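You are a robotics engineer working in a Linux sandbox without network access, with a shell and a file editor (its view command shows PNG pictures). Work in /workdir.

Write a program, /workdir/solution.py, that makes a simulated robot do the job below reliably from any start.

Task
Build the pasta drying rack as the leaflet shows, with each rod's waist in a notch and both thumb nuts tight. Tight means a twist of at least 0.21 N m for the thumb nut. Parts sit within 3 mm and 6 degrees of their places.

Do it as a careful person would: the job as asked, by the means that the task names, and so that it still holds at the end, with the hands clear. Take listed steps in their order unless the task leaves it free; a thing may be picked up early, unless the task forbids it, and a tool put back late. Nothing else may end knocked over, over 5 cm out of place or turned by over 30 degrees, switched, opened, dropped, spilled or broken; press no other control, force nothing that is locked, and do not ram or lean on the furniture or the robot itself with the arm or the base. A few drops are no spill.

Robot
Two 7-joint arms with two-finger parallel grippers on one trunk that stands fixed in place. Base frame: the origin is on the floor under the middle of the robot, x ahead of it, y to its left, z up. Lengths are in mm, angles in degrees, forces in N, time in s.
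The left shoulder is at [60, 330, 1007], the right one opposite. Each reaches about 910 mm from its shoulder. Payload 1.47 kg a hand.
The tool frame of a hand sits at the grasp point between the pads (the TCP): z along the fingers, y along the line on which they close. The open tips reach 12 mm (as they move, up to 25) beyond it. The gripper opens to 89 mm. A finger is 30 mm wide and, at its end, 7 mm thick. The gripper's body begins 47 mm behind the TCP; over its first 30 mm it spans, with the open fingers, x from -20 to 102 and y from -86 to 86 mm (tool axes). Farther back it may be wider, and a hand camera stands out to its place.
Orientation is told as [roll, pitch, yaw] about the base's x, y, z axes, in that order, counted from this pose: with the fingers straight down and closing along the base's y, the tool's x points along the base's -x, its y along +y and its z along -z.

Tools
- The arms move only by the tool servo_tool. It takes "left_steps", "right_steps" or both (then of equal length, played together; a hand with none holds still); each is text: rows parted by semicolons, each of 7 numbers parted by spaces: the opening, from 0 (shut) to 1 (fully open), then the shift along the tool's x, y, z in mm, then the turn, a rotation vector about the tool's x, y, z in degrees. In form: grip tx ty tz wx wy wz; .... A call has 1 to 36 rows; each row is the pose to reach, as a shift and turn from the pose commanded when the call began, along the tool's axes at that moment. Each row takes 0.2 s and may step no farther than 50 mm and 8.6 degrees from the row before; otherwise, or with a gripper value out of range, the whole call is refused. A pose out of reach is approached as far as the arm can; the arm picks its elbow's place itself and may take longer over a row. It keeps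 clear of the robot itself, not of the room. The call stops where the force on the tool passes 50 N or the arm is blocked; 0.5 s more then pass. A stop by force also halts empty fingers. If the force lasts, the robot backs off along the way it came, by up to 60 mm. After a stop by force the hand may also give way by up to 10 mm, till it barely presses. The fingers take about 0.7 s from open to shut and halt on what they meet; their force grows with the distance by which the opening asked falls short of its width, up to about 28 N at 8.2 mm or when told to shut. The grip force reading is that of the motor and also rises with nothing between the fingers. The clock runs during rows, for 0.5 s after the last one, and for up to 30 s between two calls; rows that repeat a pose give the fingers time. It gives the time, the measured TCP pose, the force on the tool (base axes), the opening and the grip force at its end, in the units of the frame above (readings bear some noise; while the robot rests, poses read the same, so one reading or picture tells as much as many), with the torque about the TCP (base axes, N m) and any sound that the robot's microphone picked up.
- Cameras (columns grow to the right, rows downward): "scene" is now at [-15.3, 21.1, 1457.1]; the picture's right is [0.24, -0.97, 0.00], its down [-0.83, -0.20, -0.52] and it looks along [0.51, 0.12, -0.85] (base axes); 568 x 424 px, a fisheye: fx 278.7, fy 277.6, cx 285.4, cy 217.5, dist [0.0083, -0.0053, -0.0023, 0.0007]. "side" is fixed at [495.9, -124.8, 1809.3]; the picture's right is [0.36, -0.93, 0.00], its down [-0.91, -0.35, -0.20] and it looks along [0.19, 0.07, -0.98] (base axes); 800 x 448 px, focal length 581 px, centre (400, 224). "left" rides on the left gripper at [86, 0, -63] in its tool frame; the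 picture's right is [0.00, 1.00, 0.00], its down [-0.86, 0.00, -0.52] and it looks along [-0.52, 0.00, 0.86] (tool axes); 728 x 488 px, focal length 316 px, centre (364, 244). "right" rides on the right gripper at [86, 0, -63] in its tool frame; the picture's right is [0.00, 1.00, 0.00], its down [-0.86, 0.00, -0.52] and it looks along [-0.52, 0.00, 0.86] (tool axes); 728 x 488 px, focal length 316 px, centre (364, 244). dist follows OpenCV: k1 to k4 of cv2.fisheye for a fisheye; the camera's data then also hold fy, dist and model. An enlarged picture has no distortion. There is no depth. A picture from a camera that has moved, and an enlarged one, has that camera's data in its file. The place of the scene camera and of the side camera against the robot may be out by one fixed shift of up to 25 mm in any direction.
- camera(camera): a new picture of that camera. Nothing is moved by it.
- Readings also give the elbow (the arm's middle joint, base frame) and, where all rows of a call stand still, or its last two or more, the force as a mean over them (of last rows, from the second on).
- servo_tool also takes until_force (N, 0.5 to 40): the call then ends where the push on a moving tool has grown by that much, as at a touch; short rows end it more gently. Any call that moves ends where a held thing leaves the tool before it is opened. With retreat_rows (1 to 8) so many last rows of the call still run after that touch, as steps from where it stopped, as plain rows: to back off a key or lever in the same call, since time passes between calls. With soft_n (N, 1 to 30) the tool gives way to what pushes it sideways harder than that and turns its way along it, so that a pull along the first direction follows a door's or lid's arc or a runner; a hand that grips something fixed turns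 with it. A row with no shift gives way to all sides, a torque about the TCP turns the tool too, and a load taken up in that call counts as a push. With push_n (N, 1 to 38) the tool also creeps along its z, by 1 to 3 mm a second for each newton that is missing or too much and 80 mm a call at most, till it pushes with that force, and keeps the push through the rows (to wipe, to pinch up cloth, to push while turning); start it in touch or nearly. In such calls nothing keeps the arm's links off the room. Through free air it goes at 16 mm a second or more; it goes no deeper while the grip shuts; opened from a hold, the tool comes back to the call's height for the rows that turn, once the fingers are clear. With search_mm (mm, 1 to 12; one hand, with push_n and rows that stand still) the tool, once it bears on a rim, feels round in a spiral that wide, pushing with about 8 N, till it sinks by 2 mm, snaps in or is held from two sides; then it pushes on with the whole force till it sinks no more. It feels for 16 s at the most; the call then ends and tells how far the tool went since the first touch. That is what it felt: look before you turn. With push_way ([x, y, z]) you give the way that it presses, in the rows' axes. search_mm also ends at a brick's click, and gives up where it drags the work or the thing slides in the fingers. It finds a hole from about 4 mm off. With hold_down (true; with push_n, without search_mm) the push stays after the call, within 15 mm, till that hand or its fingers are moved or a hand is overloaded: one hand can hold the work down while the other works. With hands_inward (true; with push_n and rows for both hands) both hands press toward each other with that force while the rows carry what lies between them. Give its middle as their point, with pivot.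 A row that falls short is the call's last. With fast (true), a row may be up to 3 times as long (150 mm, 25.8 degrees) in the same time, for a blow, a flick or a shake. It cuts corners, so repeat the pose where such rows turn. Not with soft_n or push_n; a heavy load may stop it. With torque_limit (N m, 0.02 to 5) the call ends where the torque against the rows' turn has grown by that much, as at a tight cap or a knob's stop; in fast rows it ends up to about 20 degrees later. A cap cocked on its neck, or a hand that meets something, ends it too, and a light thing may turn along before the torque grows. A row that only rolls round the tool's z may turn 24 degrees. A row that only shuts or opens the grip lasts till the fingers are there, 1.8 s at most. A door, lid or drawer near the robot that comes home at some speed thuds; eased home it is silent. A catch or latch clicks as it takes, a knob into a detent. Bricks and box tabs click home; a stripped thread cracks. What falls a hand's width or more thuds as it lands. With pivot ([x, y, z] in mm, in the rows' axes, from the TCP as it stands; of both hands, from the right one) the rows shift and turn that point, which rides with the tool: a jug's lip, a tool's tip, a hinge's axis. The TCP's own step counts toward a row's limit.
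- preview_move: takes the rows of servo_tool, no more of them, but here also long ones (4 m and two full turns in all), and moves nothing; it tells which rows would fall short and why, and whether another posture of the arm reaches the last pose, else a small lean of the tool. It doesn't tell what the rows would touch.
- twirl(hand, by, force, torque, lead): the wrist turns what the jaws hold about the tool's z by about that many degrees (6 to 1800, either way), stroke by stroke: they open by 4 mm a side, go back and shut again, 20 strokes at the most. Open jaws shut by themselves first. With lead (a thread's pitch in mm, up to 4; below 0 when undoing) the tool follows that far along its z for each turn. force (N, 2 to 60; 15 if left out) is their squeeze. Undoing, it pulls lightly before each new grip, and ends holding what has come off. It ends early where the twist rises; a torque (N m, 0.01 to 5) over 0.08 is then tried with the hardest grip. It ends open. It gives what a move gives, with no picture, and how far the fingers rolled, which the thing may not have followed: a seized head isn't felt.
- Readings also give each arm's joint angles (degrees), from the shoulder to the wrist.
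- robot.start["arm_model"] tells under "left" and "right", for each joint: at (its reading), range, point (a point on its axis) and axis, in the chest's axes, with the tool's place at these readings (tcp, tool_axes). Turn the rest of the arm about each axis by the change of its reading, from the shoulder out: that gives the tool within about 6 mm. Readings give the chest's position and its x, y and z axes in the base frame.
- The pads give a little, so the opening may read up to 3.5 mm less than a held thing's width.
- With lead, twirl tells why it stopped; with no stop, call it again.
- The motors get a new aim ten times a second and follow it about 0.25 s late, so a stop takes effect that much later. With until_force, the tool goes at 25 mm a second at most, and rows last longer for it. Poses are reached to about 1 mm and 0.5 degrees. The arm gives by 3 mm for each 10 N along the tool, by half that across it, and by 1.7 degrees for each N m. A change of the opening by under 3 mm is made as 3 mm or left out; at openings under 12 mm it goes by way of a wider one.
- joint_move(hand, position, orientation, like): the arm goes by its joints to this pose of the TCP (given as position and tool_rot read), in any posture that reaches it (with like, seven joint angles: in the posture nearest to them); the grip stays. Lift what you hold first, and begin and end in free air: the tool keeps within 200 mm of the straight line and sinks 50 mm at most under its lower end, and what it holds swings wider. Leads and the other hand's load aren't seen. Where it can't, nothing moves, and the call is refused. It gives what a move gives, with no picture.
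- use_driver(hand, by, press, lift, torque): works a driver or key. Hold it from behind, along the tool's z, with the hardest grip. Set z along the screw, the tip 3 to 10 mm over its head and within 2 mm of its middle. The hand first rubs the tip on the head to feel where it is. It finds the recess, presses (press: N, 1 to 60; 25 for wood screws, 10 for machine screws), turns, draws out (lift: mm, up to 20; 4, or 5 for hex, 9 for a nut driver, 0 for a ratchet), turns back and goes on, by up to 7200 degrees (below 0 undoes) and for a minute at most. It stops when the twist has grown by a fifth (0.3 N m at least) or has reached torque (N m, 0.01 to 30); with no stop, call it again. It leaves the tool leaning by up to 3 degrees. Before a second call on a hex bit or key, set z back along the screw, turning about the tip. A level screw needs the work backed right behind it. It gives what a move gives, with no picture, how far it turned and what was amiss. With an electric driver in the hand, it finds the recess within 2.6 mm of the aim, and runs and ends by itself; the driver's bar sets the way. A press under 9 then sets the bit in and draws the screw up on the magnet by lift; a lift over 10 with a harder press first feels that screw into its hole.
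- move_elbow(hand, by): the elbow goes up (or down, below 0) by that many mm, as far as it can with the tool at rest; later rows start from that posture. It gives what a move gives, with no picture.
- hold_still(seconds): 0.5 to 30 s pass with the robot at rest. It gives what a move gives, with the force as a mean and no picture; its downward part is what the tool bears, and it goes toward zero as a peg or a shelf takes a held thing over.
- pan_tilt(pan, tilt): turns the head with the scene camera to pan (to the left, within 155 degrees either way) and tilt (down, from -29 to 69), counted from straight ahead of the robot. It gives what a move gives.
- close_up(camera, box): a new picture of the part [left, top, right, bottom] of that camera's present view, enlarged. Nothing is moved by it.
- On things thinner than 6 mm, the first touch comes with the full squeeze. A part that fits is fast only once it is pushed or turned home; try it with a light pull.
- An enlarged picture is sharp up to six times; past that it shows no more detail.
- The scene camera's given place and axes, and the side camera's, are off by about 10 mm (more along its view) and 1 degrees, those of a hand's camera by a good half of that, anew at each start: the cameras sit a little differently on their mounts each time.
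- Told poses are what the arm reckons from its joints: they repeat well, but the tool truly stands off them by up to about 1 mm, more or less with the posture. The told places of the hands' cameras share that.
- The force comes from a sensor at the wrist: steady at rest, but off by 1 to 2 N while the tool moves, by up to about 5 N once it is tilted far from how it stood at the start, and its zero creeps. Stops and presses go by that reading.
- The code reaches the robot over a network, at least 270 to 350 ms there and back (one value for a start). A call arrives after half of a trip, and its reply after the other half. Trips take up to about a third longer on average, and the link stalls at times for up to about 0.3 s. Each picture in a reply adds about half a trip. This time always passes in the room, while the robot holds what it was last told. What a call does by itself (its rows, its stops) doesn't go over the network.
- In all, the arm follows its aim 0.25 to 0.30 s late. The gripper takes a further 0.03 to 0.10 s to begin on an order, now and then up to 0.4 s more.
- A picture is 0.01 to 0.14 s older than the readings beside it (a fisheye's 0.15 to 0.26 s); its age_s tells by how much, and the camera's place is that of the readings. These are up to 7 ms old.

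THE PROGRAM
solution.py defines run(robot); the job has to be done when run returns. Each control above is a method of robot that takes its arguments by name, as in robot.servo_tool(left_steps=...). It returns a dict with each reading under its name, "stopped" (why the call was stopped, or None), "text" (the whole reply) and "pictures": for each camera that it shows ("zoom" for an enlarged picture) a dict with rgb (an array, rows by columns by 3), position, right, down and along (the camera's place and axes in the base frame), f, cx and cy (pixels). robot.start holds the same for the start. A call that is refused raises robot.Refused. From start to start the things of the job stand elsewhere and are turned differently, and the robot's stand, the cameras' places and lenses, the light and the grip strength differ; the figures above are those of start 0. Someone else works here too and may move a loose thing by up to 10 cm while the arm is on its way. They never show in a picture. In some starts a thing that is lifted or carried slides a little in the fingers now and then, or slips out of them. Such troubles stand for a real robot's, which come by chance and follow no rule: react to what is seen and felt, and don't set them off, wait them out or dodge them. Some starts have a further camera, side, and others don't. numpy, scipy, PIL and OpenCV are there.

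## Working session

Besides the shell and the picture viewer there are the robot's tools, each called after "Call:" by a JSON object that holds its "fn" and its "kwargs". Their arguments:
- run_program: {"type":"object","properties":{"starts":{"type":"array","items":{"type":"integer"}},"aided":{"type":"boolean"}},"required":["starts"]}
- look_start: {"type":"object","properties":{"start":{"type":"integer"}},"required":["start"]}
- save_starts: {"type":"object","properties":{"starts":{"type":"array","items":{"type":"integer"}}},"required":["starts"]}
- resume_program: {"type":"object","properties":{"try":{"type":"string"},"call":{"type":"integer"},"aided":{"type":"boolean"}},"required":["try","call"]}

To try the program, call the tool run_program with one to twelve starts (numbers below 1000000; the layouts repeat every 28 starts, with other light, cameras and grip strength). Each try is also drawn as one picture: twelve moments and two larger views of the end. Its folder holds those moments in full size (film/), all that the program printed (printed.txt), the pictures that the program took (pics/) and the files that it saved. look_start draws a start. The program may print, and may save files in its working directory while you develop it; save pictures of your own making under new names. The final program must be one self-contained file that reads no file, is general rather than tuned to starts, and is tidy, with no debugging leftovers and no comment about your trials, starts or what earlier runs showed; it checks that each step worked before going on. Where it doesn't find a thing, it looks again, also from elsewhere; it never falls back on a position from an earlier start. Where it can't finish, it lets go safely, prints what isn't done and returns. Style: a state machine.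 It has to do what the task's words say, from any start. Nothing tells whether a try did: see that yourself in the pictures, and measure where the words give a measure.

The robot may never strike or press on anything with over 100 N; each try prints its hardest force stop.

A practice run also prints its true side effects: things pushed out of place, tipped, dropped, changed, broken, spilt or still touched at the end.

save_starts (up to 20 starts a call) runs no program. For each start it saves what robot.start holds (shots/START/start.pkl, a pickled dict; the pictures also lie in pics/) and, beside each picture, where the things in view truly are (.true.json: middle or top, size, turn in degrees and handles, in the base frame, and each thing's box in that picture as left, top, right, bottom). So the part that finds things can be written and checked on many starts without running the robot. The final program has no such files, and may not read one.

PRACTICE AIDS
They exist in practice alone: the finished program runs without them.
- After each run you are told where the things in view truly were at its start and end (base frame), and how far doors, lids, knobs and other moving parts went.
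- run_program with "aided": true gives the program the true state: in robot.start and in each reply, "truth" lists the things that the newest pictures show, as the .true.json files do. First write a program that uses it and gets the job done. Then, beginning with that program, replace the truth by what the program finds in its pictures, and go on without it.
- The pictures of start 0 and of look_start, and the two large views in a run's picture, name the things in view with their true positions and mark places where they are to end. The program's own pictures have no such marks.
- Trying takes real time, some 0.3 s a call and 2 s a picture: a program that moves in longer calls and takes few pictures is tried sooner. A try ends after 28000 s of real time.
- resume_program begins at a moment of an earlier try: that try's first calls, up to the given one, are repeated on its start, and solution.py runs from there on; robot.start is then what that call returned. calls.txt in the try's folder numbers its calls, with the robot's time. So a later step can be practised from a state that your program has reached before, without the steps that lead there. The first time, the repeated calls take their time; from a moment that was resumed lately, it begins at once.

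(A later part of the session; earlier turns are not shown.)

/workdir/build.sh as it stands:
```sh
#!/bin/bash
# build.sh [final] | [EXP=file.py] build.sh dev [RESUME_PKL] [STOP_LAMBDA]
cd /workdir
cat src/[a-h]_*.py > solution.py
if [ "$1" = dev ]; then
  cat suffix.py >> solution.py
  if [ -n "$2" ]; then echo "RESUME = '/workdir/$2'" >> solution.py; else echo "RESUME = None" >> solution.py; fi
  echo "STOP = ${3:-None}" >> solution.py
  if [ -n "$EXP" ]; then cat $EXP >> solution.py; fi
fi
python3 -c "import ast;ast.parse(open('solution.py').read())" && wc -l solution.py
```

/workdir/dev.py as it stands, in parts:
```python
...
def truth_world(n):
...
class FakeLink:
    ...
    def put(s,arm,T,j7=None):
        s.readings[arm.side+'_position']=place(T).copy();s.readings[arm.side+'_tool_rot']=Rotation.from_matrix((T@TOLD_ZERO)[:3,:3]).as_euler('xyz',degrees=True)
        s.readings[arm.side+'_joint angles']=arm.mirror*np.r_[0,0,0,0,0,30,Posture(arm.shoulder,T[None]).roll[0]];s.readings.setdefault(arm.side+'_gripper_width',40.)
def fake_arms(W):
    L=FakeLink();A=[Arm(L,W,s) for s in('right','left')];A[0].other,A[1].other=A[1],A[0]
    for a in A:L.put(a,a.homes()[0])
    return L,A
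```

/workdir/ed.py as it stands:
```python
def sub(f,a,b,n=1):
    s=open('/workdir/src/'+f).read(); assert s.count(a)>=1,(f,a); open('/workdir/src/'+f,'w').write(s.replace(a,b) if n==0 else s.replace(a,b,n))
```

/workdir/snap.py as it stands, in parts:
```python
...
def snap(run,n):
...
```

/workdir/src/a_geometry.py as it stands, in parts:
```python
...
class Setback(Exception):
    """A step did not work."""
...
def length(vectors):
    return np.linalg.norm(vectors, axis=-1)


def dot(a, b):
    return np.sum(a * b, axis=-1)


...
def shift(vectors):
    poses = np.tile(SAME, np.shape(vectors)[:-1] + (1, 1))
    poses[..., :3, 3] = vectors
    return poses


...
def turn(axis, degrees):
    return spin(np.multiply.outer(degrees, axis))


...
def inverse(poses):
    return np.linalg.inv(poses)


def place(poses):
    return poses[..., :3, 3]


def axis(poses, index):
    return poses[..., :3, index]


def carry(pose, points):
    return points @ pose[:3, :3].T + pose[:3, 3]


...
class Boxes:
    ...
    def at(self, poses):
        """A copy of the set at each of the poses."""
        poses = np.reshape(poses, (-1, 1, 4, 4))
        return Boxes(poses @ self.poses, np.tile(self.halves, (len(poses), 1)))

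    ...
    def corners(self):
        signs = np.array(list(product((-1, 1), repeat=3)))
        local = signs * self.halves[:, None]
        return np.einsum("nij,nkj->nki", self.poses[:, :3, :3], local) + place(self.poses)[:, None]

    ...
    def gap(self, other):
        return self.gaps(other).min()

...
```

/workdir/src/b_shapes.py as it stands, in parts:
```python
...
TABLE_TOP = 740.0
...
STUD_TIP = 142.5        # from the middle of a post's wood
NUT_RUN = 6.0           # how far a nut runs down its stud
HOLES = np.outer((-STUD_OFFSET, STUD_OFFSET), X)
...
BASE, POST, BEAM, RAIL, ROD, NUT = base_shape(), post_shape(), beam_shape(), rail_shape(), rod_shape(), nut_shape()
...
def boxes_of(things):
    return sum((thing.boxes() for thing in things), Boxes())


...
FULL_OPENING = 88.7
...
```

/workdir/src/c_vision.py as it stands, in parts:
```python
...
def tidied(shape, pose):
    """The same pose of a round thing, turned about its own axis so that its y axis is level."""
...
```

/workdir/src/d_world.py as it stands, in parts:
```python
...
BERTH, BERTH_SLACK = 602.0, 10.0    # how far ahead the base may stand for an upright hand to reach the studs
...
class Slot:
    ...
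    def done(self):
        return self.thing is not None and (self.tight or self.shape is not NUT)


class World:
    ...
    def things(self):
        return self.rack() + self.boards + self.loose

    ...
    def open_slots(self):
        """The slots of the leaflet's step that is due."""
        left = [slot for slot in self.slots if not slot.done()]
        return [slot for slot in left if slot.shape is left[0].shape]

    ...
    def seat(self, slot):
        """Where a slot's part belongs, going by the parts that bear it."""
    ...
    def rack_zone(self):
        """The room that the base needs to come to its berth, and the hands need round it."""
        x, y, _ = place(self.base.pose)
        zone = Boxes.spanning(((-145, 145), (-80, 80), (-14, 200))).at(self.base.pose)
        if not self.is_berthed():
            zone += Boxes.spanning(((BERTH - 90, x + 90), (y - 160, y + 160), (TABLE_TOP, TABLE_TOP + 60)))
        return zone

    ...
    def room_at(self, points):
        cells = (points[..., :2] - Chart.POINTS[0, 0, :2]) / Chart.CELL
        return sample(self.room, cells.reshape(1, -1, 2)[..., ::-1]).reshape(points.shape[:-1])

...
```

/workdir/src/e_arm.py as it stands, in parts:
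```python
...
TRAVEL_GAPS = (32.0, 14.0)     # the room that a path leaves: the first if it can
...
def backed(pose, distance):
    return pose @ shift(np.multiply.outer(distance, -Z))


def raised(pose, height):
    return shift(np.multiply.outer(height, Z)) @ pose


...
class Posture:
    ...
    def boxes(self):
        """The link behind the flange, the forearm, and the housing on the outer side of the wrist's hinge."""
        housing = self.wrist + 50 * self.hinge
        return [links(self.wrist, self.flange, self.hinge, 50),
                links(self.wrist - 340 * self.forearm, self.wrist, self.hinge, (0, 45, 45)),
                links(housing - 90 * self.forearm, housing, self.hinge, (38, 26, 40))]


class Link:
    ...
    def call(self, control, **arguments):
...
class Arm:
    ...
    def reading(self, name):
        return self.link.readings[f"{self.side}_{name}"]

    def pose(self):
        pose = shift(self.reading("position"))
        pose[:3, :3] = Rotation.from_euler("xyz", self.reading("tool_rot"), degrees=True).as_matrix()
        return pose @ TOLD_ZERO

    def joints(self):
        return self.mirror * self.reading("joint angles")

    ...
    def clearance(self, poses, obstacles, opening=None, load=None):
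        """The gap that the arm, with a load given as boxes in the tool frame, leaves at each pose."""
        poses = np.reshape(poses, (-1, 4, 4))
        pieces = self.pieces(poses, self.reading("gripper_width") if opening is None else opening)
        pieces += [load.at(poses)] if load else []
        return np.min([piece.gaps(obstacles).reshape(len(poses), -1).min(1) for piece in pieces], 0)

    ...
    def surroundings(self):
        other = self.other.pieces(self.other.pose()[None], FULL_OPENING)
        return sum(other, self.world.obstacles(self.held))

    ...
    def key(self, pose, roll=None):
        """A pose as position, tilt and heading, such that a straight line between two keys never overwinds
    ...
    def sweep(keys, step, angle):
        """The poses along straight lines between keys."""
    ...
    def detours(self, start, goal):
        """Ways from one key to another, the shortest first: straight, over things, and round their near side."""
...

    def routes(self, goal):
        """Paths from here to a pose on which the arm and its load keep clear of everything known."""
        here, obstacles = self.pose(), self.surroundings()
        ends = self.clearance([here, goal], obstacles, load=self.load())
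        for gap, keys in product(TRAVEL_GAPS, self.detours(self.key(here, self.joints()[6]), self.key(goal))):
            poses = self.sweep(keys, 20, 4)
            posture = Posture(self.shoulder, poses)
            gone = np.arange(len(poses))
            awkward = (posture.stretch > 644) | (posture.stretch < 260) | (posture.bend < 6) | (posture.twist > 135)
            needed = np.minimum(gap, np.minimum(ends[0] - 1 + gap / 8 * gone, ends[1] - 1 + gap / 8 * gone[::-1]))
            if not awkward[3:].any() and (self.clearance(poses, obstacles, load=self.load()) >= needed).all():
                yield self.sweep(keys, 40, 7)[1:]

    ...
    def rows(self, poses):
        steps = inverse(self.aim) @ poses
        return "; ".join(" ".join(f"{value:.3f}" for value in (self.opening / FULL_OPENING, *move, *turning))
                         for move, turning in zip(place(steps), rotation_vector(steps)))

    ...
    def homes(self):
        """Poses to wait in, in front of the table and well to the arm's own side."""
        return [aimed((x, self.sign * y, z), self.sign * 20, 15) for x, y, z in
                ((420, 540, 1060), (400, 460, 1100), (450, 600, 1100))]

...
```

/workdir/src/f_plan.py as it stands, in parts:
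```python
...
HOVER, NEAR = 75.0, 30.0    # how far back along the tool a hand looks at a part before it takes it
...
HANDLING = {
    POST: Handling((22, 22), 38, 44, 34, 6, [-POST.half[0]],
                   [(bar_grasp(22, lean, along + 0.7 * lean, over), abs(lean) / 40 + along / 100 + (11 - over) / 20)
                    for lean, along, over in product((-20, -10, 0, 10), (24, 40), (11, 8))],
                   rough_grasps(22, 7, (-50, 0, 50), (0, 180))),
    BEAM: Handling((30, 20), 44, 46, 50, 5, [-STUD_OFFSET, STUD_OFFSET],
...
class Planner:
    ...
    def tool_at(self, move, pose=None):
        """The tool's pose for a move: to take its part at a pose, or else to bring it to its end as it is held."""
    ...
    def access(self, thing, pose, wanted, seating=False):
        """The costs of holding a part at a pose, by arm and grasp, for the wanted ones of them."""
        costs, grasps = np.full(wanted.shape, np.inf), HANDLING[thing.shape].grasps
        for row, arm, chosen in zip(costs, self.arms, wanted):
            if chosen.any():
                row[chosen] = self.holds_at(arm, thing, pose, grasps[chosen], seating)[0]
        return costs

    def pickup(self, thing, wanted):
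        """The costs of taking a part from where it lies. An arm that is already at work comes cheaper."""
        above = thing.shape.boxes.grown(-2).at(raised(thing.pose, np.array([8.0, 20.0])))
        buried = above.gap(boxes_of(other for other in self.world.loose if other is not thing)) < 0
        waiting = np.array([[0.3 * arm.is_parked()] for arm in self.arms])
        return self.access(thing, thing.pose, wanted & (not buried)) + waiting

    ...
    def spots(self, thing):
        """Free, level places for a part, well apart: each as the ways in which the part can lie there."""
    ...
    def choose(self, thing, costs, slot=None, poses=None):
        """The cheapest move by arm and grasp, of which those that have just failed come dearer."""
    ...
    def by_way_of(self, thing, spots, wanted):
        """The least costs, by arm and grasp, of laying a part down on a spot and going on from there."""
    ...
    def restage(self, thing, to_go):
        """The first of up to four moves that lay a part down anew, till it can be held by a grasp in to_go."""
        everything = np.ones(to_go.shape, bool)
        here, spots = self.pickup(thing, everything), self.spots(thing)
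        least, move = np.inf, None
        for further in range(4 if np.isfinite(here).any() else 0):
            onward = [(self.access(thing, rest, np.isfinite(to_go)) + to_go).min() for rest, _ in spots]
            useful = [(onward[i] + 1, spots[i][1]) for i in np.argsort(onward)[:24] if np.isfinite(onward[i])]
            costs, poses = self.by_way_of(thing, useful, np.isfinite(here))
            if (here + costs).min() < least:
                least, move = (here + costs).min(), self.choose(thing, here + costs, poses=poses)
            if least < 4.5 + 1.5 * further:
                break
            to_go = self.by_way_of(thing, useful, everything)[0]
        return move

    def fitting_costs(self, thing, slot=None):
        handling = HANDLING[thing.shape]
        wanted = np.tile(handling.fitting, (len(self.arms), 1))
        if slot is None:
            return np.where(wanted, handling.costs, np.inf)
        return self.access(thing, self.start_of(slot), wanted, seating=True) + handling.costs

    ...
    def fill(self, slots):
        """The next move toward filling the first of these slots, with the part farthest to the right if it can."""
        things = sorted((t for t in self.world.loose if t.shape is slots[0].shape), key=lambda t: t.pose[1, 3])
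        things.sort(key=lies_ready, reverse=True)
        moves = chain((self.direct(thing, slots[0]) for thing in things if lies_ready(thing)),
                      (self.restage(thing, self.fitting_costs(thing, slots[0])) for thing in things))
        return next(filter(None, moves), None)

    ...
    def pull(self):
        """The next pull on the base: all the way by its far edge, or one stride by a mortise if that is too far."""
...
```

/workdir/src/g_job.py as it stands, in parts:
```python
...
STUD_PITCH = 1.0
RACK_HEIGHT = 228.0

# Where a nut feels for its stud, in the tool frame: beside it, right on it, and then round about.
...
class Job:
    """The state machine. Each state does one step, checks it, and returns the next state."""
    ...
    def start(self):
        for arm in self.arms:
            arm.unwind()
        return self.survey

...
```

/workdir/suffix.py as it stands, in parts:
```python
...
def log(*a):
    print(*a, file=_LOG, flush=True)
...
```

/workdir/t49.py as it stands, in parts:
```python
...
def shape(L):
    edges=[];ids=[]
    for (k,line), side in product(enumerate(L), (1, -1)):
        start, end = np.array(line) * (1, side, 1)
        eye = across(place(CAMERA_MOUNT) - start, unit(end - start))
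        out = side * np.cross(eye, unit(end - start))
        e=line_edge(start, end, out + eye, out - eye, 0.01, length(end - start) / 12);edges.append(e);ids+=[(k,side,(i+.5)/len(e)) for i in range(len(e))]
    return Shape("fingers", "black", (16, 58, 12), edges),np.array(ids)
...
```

```bash
cd /workdir; cat snap.py; cat > t56.py <<'EOF'
from snap import *
W,L,A=snap('036_start66',671)[:3];P=Planner(W,A)
nut=W.loose[0];print(pp(nut.pose),[pp(b.pose) for b in W.boards])
slot=W.open_slots()[0];tg=P.fitting_costs(nut,slot);print('to_go',tg[:,0])
here=P.pickup(nut,np.ones(tg.shape,bool));print('here',np.isfinite(here).sum(1))
H=HANDLING[NUT]
for g in np.nonzero(np.isfinite(here[0]))[0]: print(g,here[0,g].round(2),place(H.grasps[g]).round(1),axis(H.grasps[g],2).round(2))
sp=P.spots(nut);print(len(sp),sorted({tuple(place(s[0])[:2].round()) for s in sp}))
print(nut.boxes().gap(boxes_of(W.boards)), W.room_at(place(nut.pose)))
EOF
python3 t56.py
```

```text
from vv import *
_S = {s.name: s for s in (BASE, POST, BEAM, RAIL, ROD, NUT, FRAME_BOARD, ROD_BOARD)}
def snap(run,n):
    r=glob.glob(f'/workdir/runs/{run}*')[0];st=pickle.load(open(r+'/s%04d.pkl'%n,'rb'))['state']
    W=World();mk=lambda t:t and Thing(_S[t[0]],t[1])
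    W.base,W.boards,W.loose=mk(st['base']),[mk(t) for t in st['boards']],[mk(t) for t in st['loose']]
    for s,(t,tight) in zip(W.slots,st['slots']): s.thing,s.tight=mk(t),tight
    W.outline,W.room=pickle.load(open(r+'/room.pkl','rb'))
    L=FakeLink();L.readings=st['readings'];A=[Arm(L,W,s) for s in('right','left')];A[0].other,A[1].other=A[1],A[0]
    return W,A,Planner(W,A),L
[ 657.1 -576.5  747.3] x[ 1. -0.  0.] z[ 0.  0. -1.] ['[ 700.3 -416.   746. ] x[0.977 0.214 0.   ] z[0. 0. 1.]', '[688.3 211.5 746. ] x[ 0.997 -0.071 -0.   ] z[0. 0. 1.]']Traceback (most recent call last):
  File "/workdir/t56.py", line 4, in <module>
    slot=W.open_slots()[0];tg=P.fitting_costs(nut,slot);print('to_go',tg[:,0])
                              ~~~~~~~~~~~~~~~^^^^^^^^^^
  File "/workdir/src/f_plan.py", line 243, in fitting_costs
    wanted = np.tile(handling.fitting, (len(self.arms), 1))
                                        ~~~^^^^^^^^^^^
TypeError: object of type 'Planner' has no len()
```

```bash
cd /workdir; python3 vv.py 036_start66 667 671
```

```text
(no output)
```

```bash
cd /workdir; sed -i "s/W,L,A=snap('036_start66',671)\[:3\];P=Planner(W,A)/W,A,P,L=snap('036_start66',671)/" t56.py; python3 t56.py
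```

```text
[ 657.1 -576.5  747.3] x[ 1. -0.  0.] z[ 0.  0. -1.] ['[ 700.3 -416.   746. ] x[0.977 0.214 0.   ] z[0. 0. 1.]', '[688.3 211.5 746. ] x[ 0.997 -0.071 -0.   ] z[0. 0. 1.]']
to_go [0.7866519  0.20708503]
here [29  0]
3 0.11 [ -1.4   0.  -21.9] [-0.26  0.    0.97]
5 0.0 [ -5.9   0.  -24.2] [-0.26  0.    0.97]
13 0.01 [  0.5   0.  -24.9] [-0.5   0.    0.87]
21 0.33 [  6.9   0.  -23.9] [-0.71  0.    0.71]
174 0.2 [ -0.5   0.  -24.9] [0.5  0.   0.87]
180 0.15 [  1.4   0.  -21.9] [0.26 0.   0.97]
182 0.01 [  5.9   0.  -24.2] [0.26 0.   0.97]
187 0.0 [ -7.    0.  -20.8] [0. 0. 1.]
188 0.2 [  7.    0.  -20.8] [0. 0. 1.]
189 0.0 [-12.    0.  -21.8] [0. 0. 1.]
190 0.14 [ 12.    0.  -21.8] [0. 0. 1.]
191 0.16 [-10.    0.  -17.8] [0. 0. 1.]
192 0.33 [ 10.    0.  -17.8] [0. 0. 1.]
238 0.26 [ -2.4   5.6 -27. ] [ 0.33 -0.21  0.92]
239 0.17 [ -2.4  -5.6 -27. ] [0.33 0.21 0.92]
241 1.36 [ -7.    9.2 -25.2] [ 0.   -0.34  0.94]
242 0.72 [ -7.    5.6 -26.2] [ 0.   -0.21  0.98]
243 0.0 [ -7.   -5.6 -26.2] [0.   0.21 0.98]
244 0.17 [ -7.   -9.2 -25.2] [0.   0.34 0.94]
245 1.42 [ -0.    9.2 -25.2] [ 0.   -0.34  0.94]
246 0.84 [ -0.    5.6 -26.2] [ 0.   -0.21  0.98]
247 0.09 [ -0.   -5.6 -26.2] [0.   0.21 0.98]
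248 0.17 [ -0.   -9.2 -25.2] [0.   0.34 0.94]
249 0.89 [  7.    9.2 -25.2] [ 0.   -0.34  0.94]
250 0.36 [  7.    5.6 -26.2] [ 0.   -0.21  0.98]
251 0.09 [  7.   -5.6 -26.2] [0.   0.21 0.98]
252 0.17 [  7.   -9.2 -25.2] [0.   0.34 0.94]
254 0.12 [  2.4   5.6 -27. ] [-0.33 -0.21  0.92]
255 0.26 [  2.4  -5.6 -27. ] [-0.33  0.21  0.92]
96 [(np.float64(603.0), np.float64(-25.0)), (np.float64(610.0), np.float64(-169.0)), (np.float64(640.0), np.float64(-700.0)), (np.float64(640.0), np.float64(-600.0)), (np.float64(640.0), np.float64(-340.0)), (np.float64(640.0), np.float64(120.0)), (np.float64(640.0), np.float64(280.0)), (np.float64(640.0), np.float64(380.0)), (np.float64(660.0), np.float64(-460.0)), (np.float64(680.0), np.float64(200.0)), (np.float64(720.0), np.float64(-660.0)), (np.float64(720.0), np.float64(-380.0)), (np.float64(720.0), np.float64(320.0)), (np.float64(740.0), np.float64(-520.0))]
0.7449295425519189 135.0625
```

View /workdir/v/o.png

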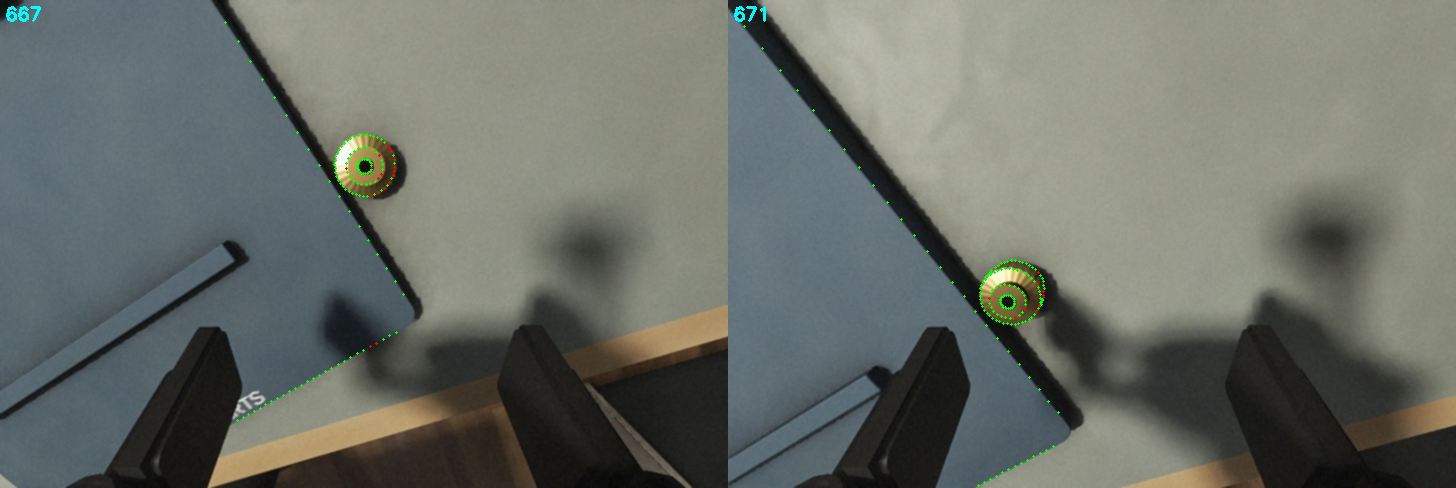

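```bash
cd /workdir; python3 - <<'EOF'
from ed import sub
sub('f_plan.py', '''        """The first of up to four moves that lay a part down anew, till it can be held by a grasp in to_go."""
''', '''        """The first of some moves that lay a part down anew, till it can be held by a grasp in to_go.

        The search goes backward from that grasp, and in each round takes in the cheapest spots still left.
        """
''')
sub('f_plan.py', '''        for further in range(4 if np.isfinite(here).any() else 0):
            onward = [(self.access(thing, rest, np.isfinite(to_go)) + to_go).min() for rest, _ in spots]
            useful = [(onward[i] + 1, spots[i][1]) for i in np.argsort(onward)[:24] if np.isfinite(onward[i])]
            costs, poses = self.by_way_of(thing, useful, np.isfinite(here))
            if (here + costs).min() < least:
                least, move = (here + costs).min(), self.choose(thing, here + costs, poses=poses)
            if least < 4.5 + 1.5 * further:
                break
            to_go = self.by_way_of(thing, useful, everything)[0]
        return move
''', '''        for further in range(6 if np.isfinite(here).any() else 0):
            onward = [(self.access(thing, rest, np.isfinite(to_go)) + to_go).min() for rest, _ in spots]
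            cheapest = [i for i in np.argsort(onward)[:24] if np.isfinite(onward[i])]
            useful = [(onward[i] + 1, spots[i][1]) for i in cheapest]
            costs, poses = self.by_way_of(thing, useful, np.isfinite(here))
            if (here + costs).min() < least:
                least, move = (here + costs).min(), self.choose(thing, here + costs, poses=poses)
            if least < 4.5 + 1.5 * further or not useful:
                break
            to_go = np.minimum(to_go, self.by_way_of(thing, useful, everything)[0])
            spots = [spot for i, spot in enumerate(spots) if i not in cheapest]
        return move
''')
EOF
cat > t57.py <<'EOF'
from snap import *
W,A,P,L=snap('036_start66',671)
def chain_(W,P):
    out=[]
    for it in range(6):
        t0=time.time();m=P.fill(W.open_slots())
        if not m: return out+['STUCK %.0fs'%(time.time()-t0)]
        gi=np.argmin(np.abs(m.handling.grasps - m.grasp).sum((1, 2)))
        if m.slot: return out+[m.arm.side[0]+' fit']
        out.append('[%s g%d->%s up%.1f %.0fs]'%(m.arm.side[0],gi,place(m.pose).round(),m.pose[2,2],time.time()-t0))
        p=m.pose
        if m.thing.shape is NUT and p[2,2]>.5:p=shift(place(p)-(0,0,2.5*(p[2,2]<.99)))
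        if m.thing.shape is NUT and -.5<p[2,2]<-.1:p=shift((0,0,-.8))@p@turn(Y,-10)
        m.thing.pose=tidied(m.thing.shape,p)
    return out+['LOOP']
if __name__=='__main__': print(*chain_(W,P))
EOF
python3 t57.py
```

```text
[r g187->[ 640. -600.  746.] up-1.0 33s] [r g29->[ 640. -600.  755.] up-0.2 28s] [r g131->[ 640. -600.  752.] up0.9 1s] r fit
```

```bash
cd /workdir; python3 - <<'EOF'
from ed import sub
sub('e_arm.py', '''    def routes(self, goal):
        """Paths from here to a pose on which the arm and its load keep clear of everything known."""
        here, obstacles = self.pose(), self.surroundings()
        ends = self.clearance([here, goal], obstacles, load=self.load())
        for gap, keys in product(TRAVEL_GAPS, self.detours(self.key(here, self.joints()[6]), self.key(goal))):
            poses = self.sweep(keys, 20, 4)
''', '''    def lanes(self, start, goal):
        """Ways that take a load up beside the rack, and then in low along its top, where a fall does least harm."""
        if not self.held or goal[2] < max(start[2] + 100, TABLE_TOP + RACK_HEIGHT):
            return []
        base, load = self.world.base.pose, self.load().at(self.sweep(goal[None], 1, 1))
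        out = axis(base, 0) * np.sign(dot(start[:3] - place(base), axis(base, 0)))
        clear = BEAM.half[0] - dot(load.corners() - place(base), out).min()
        return [np.array([start, *(goal + np.pad([rise * Z + (clear + room) * out, rise * Z], ((0, 0), (0, 3)))), goal])
                for rise, room in product((8, 16, 24, 32, 44), (40, 75, 110))]

    def routes(self, goal):
        """Paths from here to a pose on which the arm and its load keep clear of everything known."""
        keys = self.key(self.pose(), self.joints()[6]), self.key(goal)
        return chain(islice(self.free_paths(self.lanes(*keys), goal, TRAVEL_GAPS[-1:]), 1),
                     self.free_paths(self.detours(*keys), goal, TRAVEL_GAPS))

    def free_paths(self, ways, goal, gaps):
        obstacles = self.surroundings()
        ends = self.clearance([self.pose(), goal], obstacles, load=self.load())
        for gap, keys in product(gaps, ways):
            poses = self.sweep(keys, 20, 4)
''')
sub('g_job.py', "RACK_HEIGHT = 228.0\n", "")
sub('b_shapes.py', "NUT_RUN = 6.0 ", "RACK_HEIGHT = 228.0     # from the base's middle to the rail's top\nNUT_RUN = 6.0 ")
EOF
cat > t58.py <<'EOF'
import warnings;warnings.simplefilter('ignore')
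from dev import *
import dev
for n in map(int,sys.argv[1:]):
    W=truth_world(n);L,A=fake_arms(W);P=Planner(W,A);out=[];t0=time.time()
    for it in range(30):
        sl=W.open_slots()
        if not sl:break
        m=P.clear(W.rack_zone())
        if not m and W.base.pose[0,3]>BERTH+BERTH_SLACK:
            pl=P.pull();W.base.pose=pl.end;continue
        m=m or P.fill(sl)
        if not m: out.append('STUCK '+str(sl[0]));break
        t_pick=P.tool_at(m,m.thing.pose);a=m.arm
        L.put(a.other,a.other.homes()[0]);L.put(a,raised(t_pick,max(30,m.handling.entry)));a.held,a.hold=m.thing,inverse(m.grasp);L.readings[a.side+'_gripper_width']=m.width
        tool=P.tool_at(m);goal=raised(tool,m.handling.entry if m.slot else 30)
        keys=a.key(a.pose(), a.joints()[6]), a.key(goal);lanes=a.lanes(*keys)
        ok=[i for i,l in enumerate(lanes) if next(a.free_paths([l],goal,[14]),None) is not None]
        r=next(a.routes(goal),None)
        out.append('%s%s:%s'%(a.side[0],m.thing.shape.name[:2],'NOROUTE' if r is None else '-' if not lanes else 'X' if not ok else '%d.%d'%divmod(ok[0],3)))
        a.held=None;L.readings[a.side+'_gripper_width']=m.handling.release
        if m.slot:
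            m.thing.pose=W.seat(m.slot);m.slot.thing=m.thing;m.slot.tight=True;W.loose.remove(m.thing)
        else:
            p=m.pose
            if m.thing.shape is NUT and p[2,2]>.5:p=shift(place(p)-(0,0,2.5*(p[2,2]<.99)))
            if m.thing.shape is NUT and -.5<p[2,2]<-.1:p=shift((0,0,-.8))@p@turn(Y,-10)
            m.thing.pose=tidied(m.thing.shape,p)
        L.put(a,backed(tool,NEAR if m.slot else HOVER))
    print(n,'%.0fs'%(time.time()-t0),' '.join(out),flush=True)
EOF
(python3 t58.py 0 2 4 6 8 10 > t12a.out 2>&1 & python3 t58.py 1 3 9 18 19 26 > t12b.out 2>&1; wait); cat t12a.out t12b.out
```

```text
0 15s rpo:- rpo:- rbe:0.0 lro:2.2 lro:2.1 lro:2.0 lro:2.0 lro:2.0 lro:2.0 lro:2.0 lro:2.0 rra:0.0 rnu:- rnu:0.0 rnu:- lnu:0.0
2 5s rpo:- rpo:- rbe:0.0 rro:2.2 rro:2.1 rro:2.0 rro:2.0 rro:2.0 rro:2.0 rro:2.0 rro:2.0 rra:0.0 rnu:0.0 rnu:1.0
4 6s rnu:- rpo:- rpo:- rbe:0.0 rro:2.1 lro:3.0 lro:2.0 lro:2.0 lro:2.0 lro:2.0 lro:2.0 lro:2.0 rra:0.0 rnu:0.0 rnu:1.0
6 6s rpo:- rpo:- rbe:0.0 rro:2.1 rro:2.0 rro:2.0 rro:2.0 rro:2.0 rro:2.0 lro:2.0 lro:2.0 rra:0.0 rnu:0.0 rnu:- rnu:1.0
8 26s rpo:- rpo:- rpo:- rpo:- rbe:0.0 rro:2.1 rro:2.0 rro:2.0 rro:2.0 rro:2.0 rro:2.0 rro:2.0 rro:2.0 rra:0.0 rnu:- rnu:0.0 rnu:- rnu:1.0
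10 5s rpo:- rpo:- rbe:0.0 rro:2.2 rro:2.1 rro:2.0 rro:2.0 lro:2.0 lro:2.0 lro:2.0 lro:2.0 rra:0.0 rnu:- rnu:0.0 rnu:- rnu:1.1
1 7s rpo:- rpo:- rbe:0.0 lro:3.1 lro:2.1 lro:2.0 lro:2.0 lro:2.0 lro:2.0 lro:2.0 lro:2.0 rra:0.0 rnu:0.0 rnu:- rnu:1.0
3 4s rpo:- rpo:- rbe:0.0 rro:2.1 rro:2.0 rro:2.0 rro:2.0 rro:2.1 lro:2.0 lro:2.0 lro:2.0 rra:0.0 rnu:0.0 rnu:- rnu:1.0
9 4s rpo:- rpo:- rbe:0.0 rro:2.1 lro:2.1 lro:2.0 lro:2.0 lro:2.0 lro:2.0 lro:2.0 lro:2.0 rra:0.0 rnu:0.0 rnu:0.0 lnu:-
18 5s rpo:- rpo:- rbe:0.0 lro:2.0 lro:2.0 lro:2.0 lro:2.0 lro:2.0 lro:2.0 lro:2.0 lro:2.0 rra:0.0 rnu:0.0 rnu:0.0 lnu:-
19 8s rnu:- rpo:- rpo:- rbe:0.0 lro:2.1 lro:2.1 lro:2.0 lro:2.0 lro:2.0 lro:2.0 lro:2.0 lro:2.0 rra:0.0 rnu:0.0 rnu:0.0 lnu:-
26 48s rpo:- rpo:- rpo:- rpo:- rbe:0.0 rro:2.1 rro:2.0 rro:2.0 rro:2.0 rro:2.0 rro:2.0 rro:2.0 rro:2.0 rra:0.0 rnu:0.0 rnu:- rnu:- rnu:1.0
```

```bash
cd /workdir; cat > x8.py <<'EOF'

# ---- experiment: let parts go in mid carry, and skip the long twirl
_ODDS = dict(post=0.3, beam=0.55, rod=0.22, rail=0.5, nut=0.45); _LEFT = dict(post=1, beam=1, rod=2, rail=1, nut=2)
_DROP = [None]; _RNG = [None]; _SEEN = []
_follow = Arm.follow
def _f(self, poses):
    if _RNG[0] is None: _RNG[0] = np.random.default_rng(int(self.link.robot.start['pictures']['scene']['rgb'].astype(np.int64).sum()))
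    _DROP[0] = None
    if self.held and len(poses) > 8:
        n = self.held.shape.name
        if _LEFT[n] and _RNG[0].random() < _ODDS[n]: _LEFT[n] -= 1; _DROP[0] = int(_RNG[0].integers(0, len(poses) - 1))
    _follow(self, poses)
Arm.follow = _f
_play = Arm.play
def _p(self, poses, **options):
    if self.held and _DROP[0] is not None:
        if _DROP[0] < len(poses):
            k = _DROP[0]; _DROP[0] = None; rows = self.rows(np.array(poses[:k + 3])).split('; ')
            rows[k:] = ['%.3f %s' % ((self.held_width + 9) / FULL_OPENING, r.split(' ', 1)[1]) for r in rows[k:]]
            log('!! DROP', self.held.shape.name, 'row', k, 'of', len(poses), place(poses[min(k + 1, len(poses) - 1)] @ self.hold).round())
            self.link.call('servo_tool', **{self.side + '_steps': '; '.join(rows)})
            self.aim = self.pose(); name = self.held.shape.name; self.held = None; self.opening = self.reading('gripper_width')
            raise Setback(f'the {name} slipped (test)')
        _DROP[0] -= len(poses)
    return _play(self, poses, **options)
Arm.play = _p
_twirl = Arm.twirl
def _t(self, degrees, torque, lead):
    _twirl(self, 500, torque, lead); return 3000, True
Arm.twirl = _t
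_pic2 = Arm.picture
def _pic(self):
    p = _pic2(self); _SEEN.append(_T.get('t') or []); return p
Arm.picture = _pic
_NAMES = {'square post': POST, 'notched beam': BEAM, 'clamp rail': RAIL, 'drying rod': ROD, 'thumb nut': NUT}
_survey = Job.survey
def _s(self):
    _SEEN.clear(); r = _survey(self); done = set()
    for t in [t for T in _SEEN for t in T if t['name'] in _NAMES]:
        c = np.array(t['centre'], float); key = tuple((c / 3).round())
        if key in done: continue
        done.add(key); shape = _NAMES[t['name']]
        d = min([length(c - carry(m.pose, (20 if shape is POST else 0) * X)) for m in self.world.things() if m.shape is shape], default=999)
        if d > 4.5: log('!! UNMATCHED', t['name'], c.round(), {k: v for k, v in t.items() if k in ('size', 'turn', 'tilt', 'yaw')}, 'nearest %.0f' % d)
    return r
Job.survey = _s
EOF
python3 - <<'EOF'
import pickle,glob,json
print(json.dumps(json.load(open(glob.glob('/workdir/shots/0/**/*.true.json',recursive=True)[0])))[:900])
EOF
EXP=x8.py ./build.sh dev "" "lambda job,name: job.setbacks>=4"
```

```text
{"time_s": 0.0, "things": [{"name": "pasta rack base", "centre": [762.0, -49.0, 754.0], "size": [280.0, 150.0, 28.0], "yaw": -91.0, "tilt": 0, "foot_top_z": [740.0, 768.0], "box": [332, 138, 498, 263]}, {"name": "square post", "centre": [707.0, -358.0, 771.0], "size": [22.0, 22.0, 245.0], "yaw": -90.0, "tilt": 90, "foot_top_z": [760.0, 782.0], "box": [537, 223, 588, 354]}, {"name": "square post", "centre": [707.0, -408.0, 771.0], "size": [22.0, 22.0, 245.0], "yaw": -90.0, "tilt": 90, "foot_top_z": [760.0, 782.0], "box": [564, 233, 614, 365]}, {"name": "notched beam", "centre": [705.0, -246.0, 770.0], "size": [266.0, 30.0, 20.0], "yaw": 0.0, "tilt": 0, "foot_top_z": [760.0, 780.0], "box": [473, 194, 538, 338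]}, {"name": "clamp rail", "centre": [705.0, -304.0, 766.0], "size": [266.0, 26.0, 12.0], "yaw": 0.0, "tilt": 0, "foot_top_z": [760.0, 772.0], "box": [504, 207, 566, 350]}, {"name": "d
2378 solution.py
```

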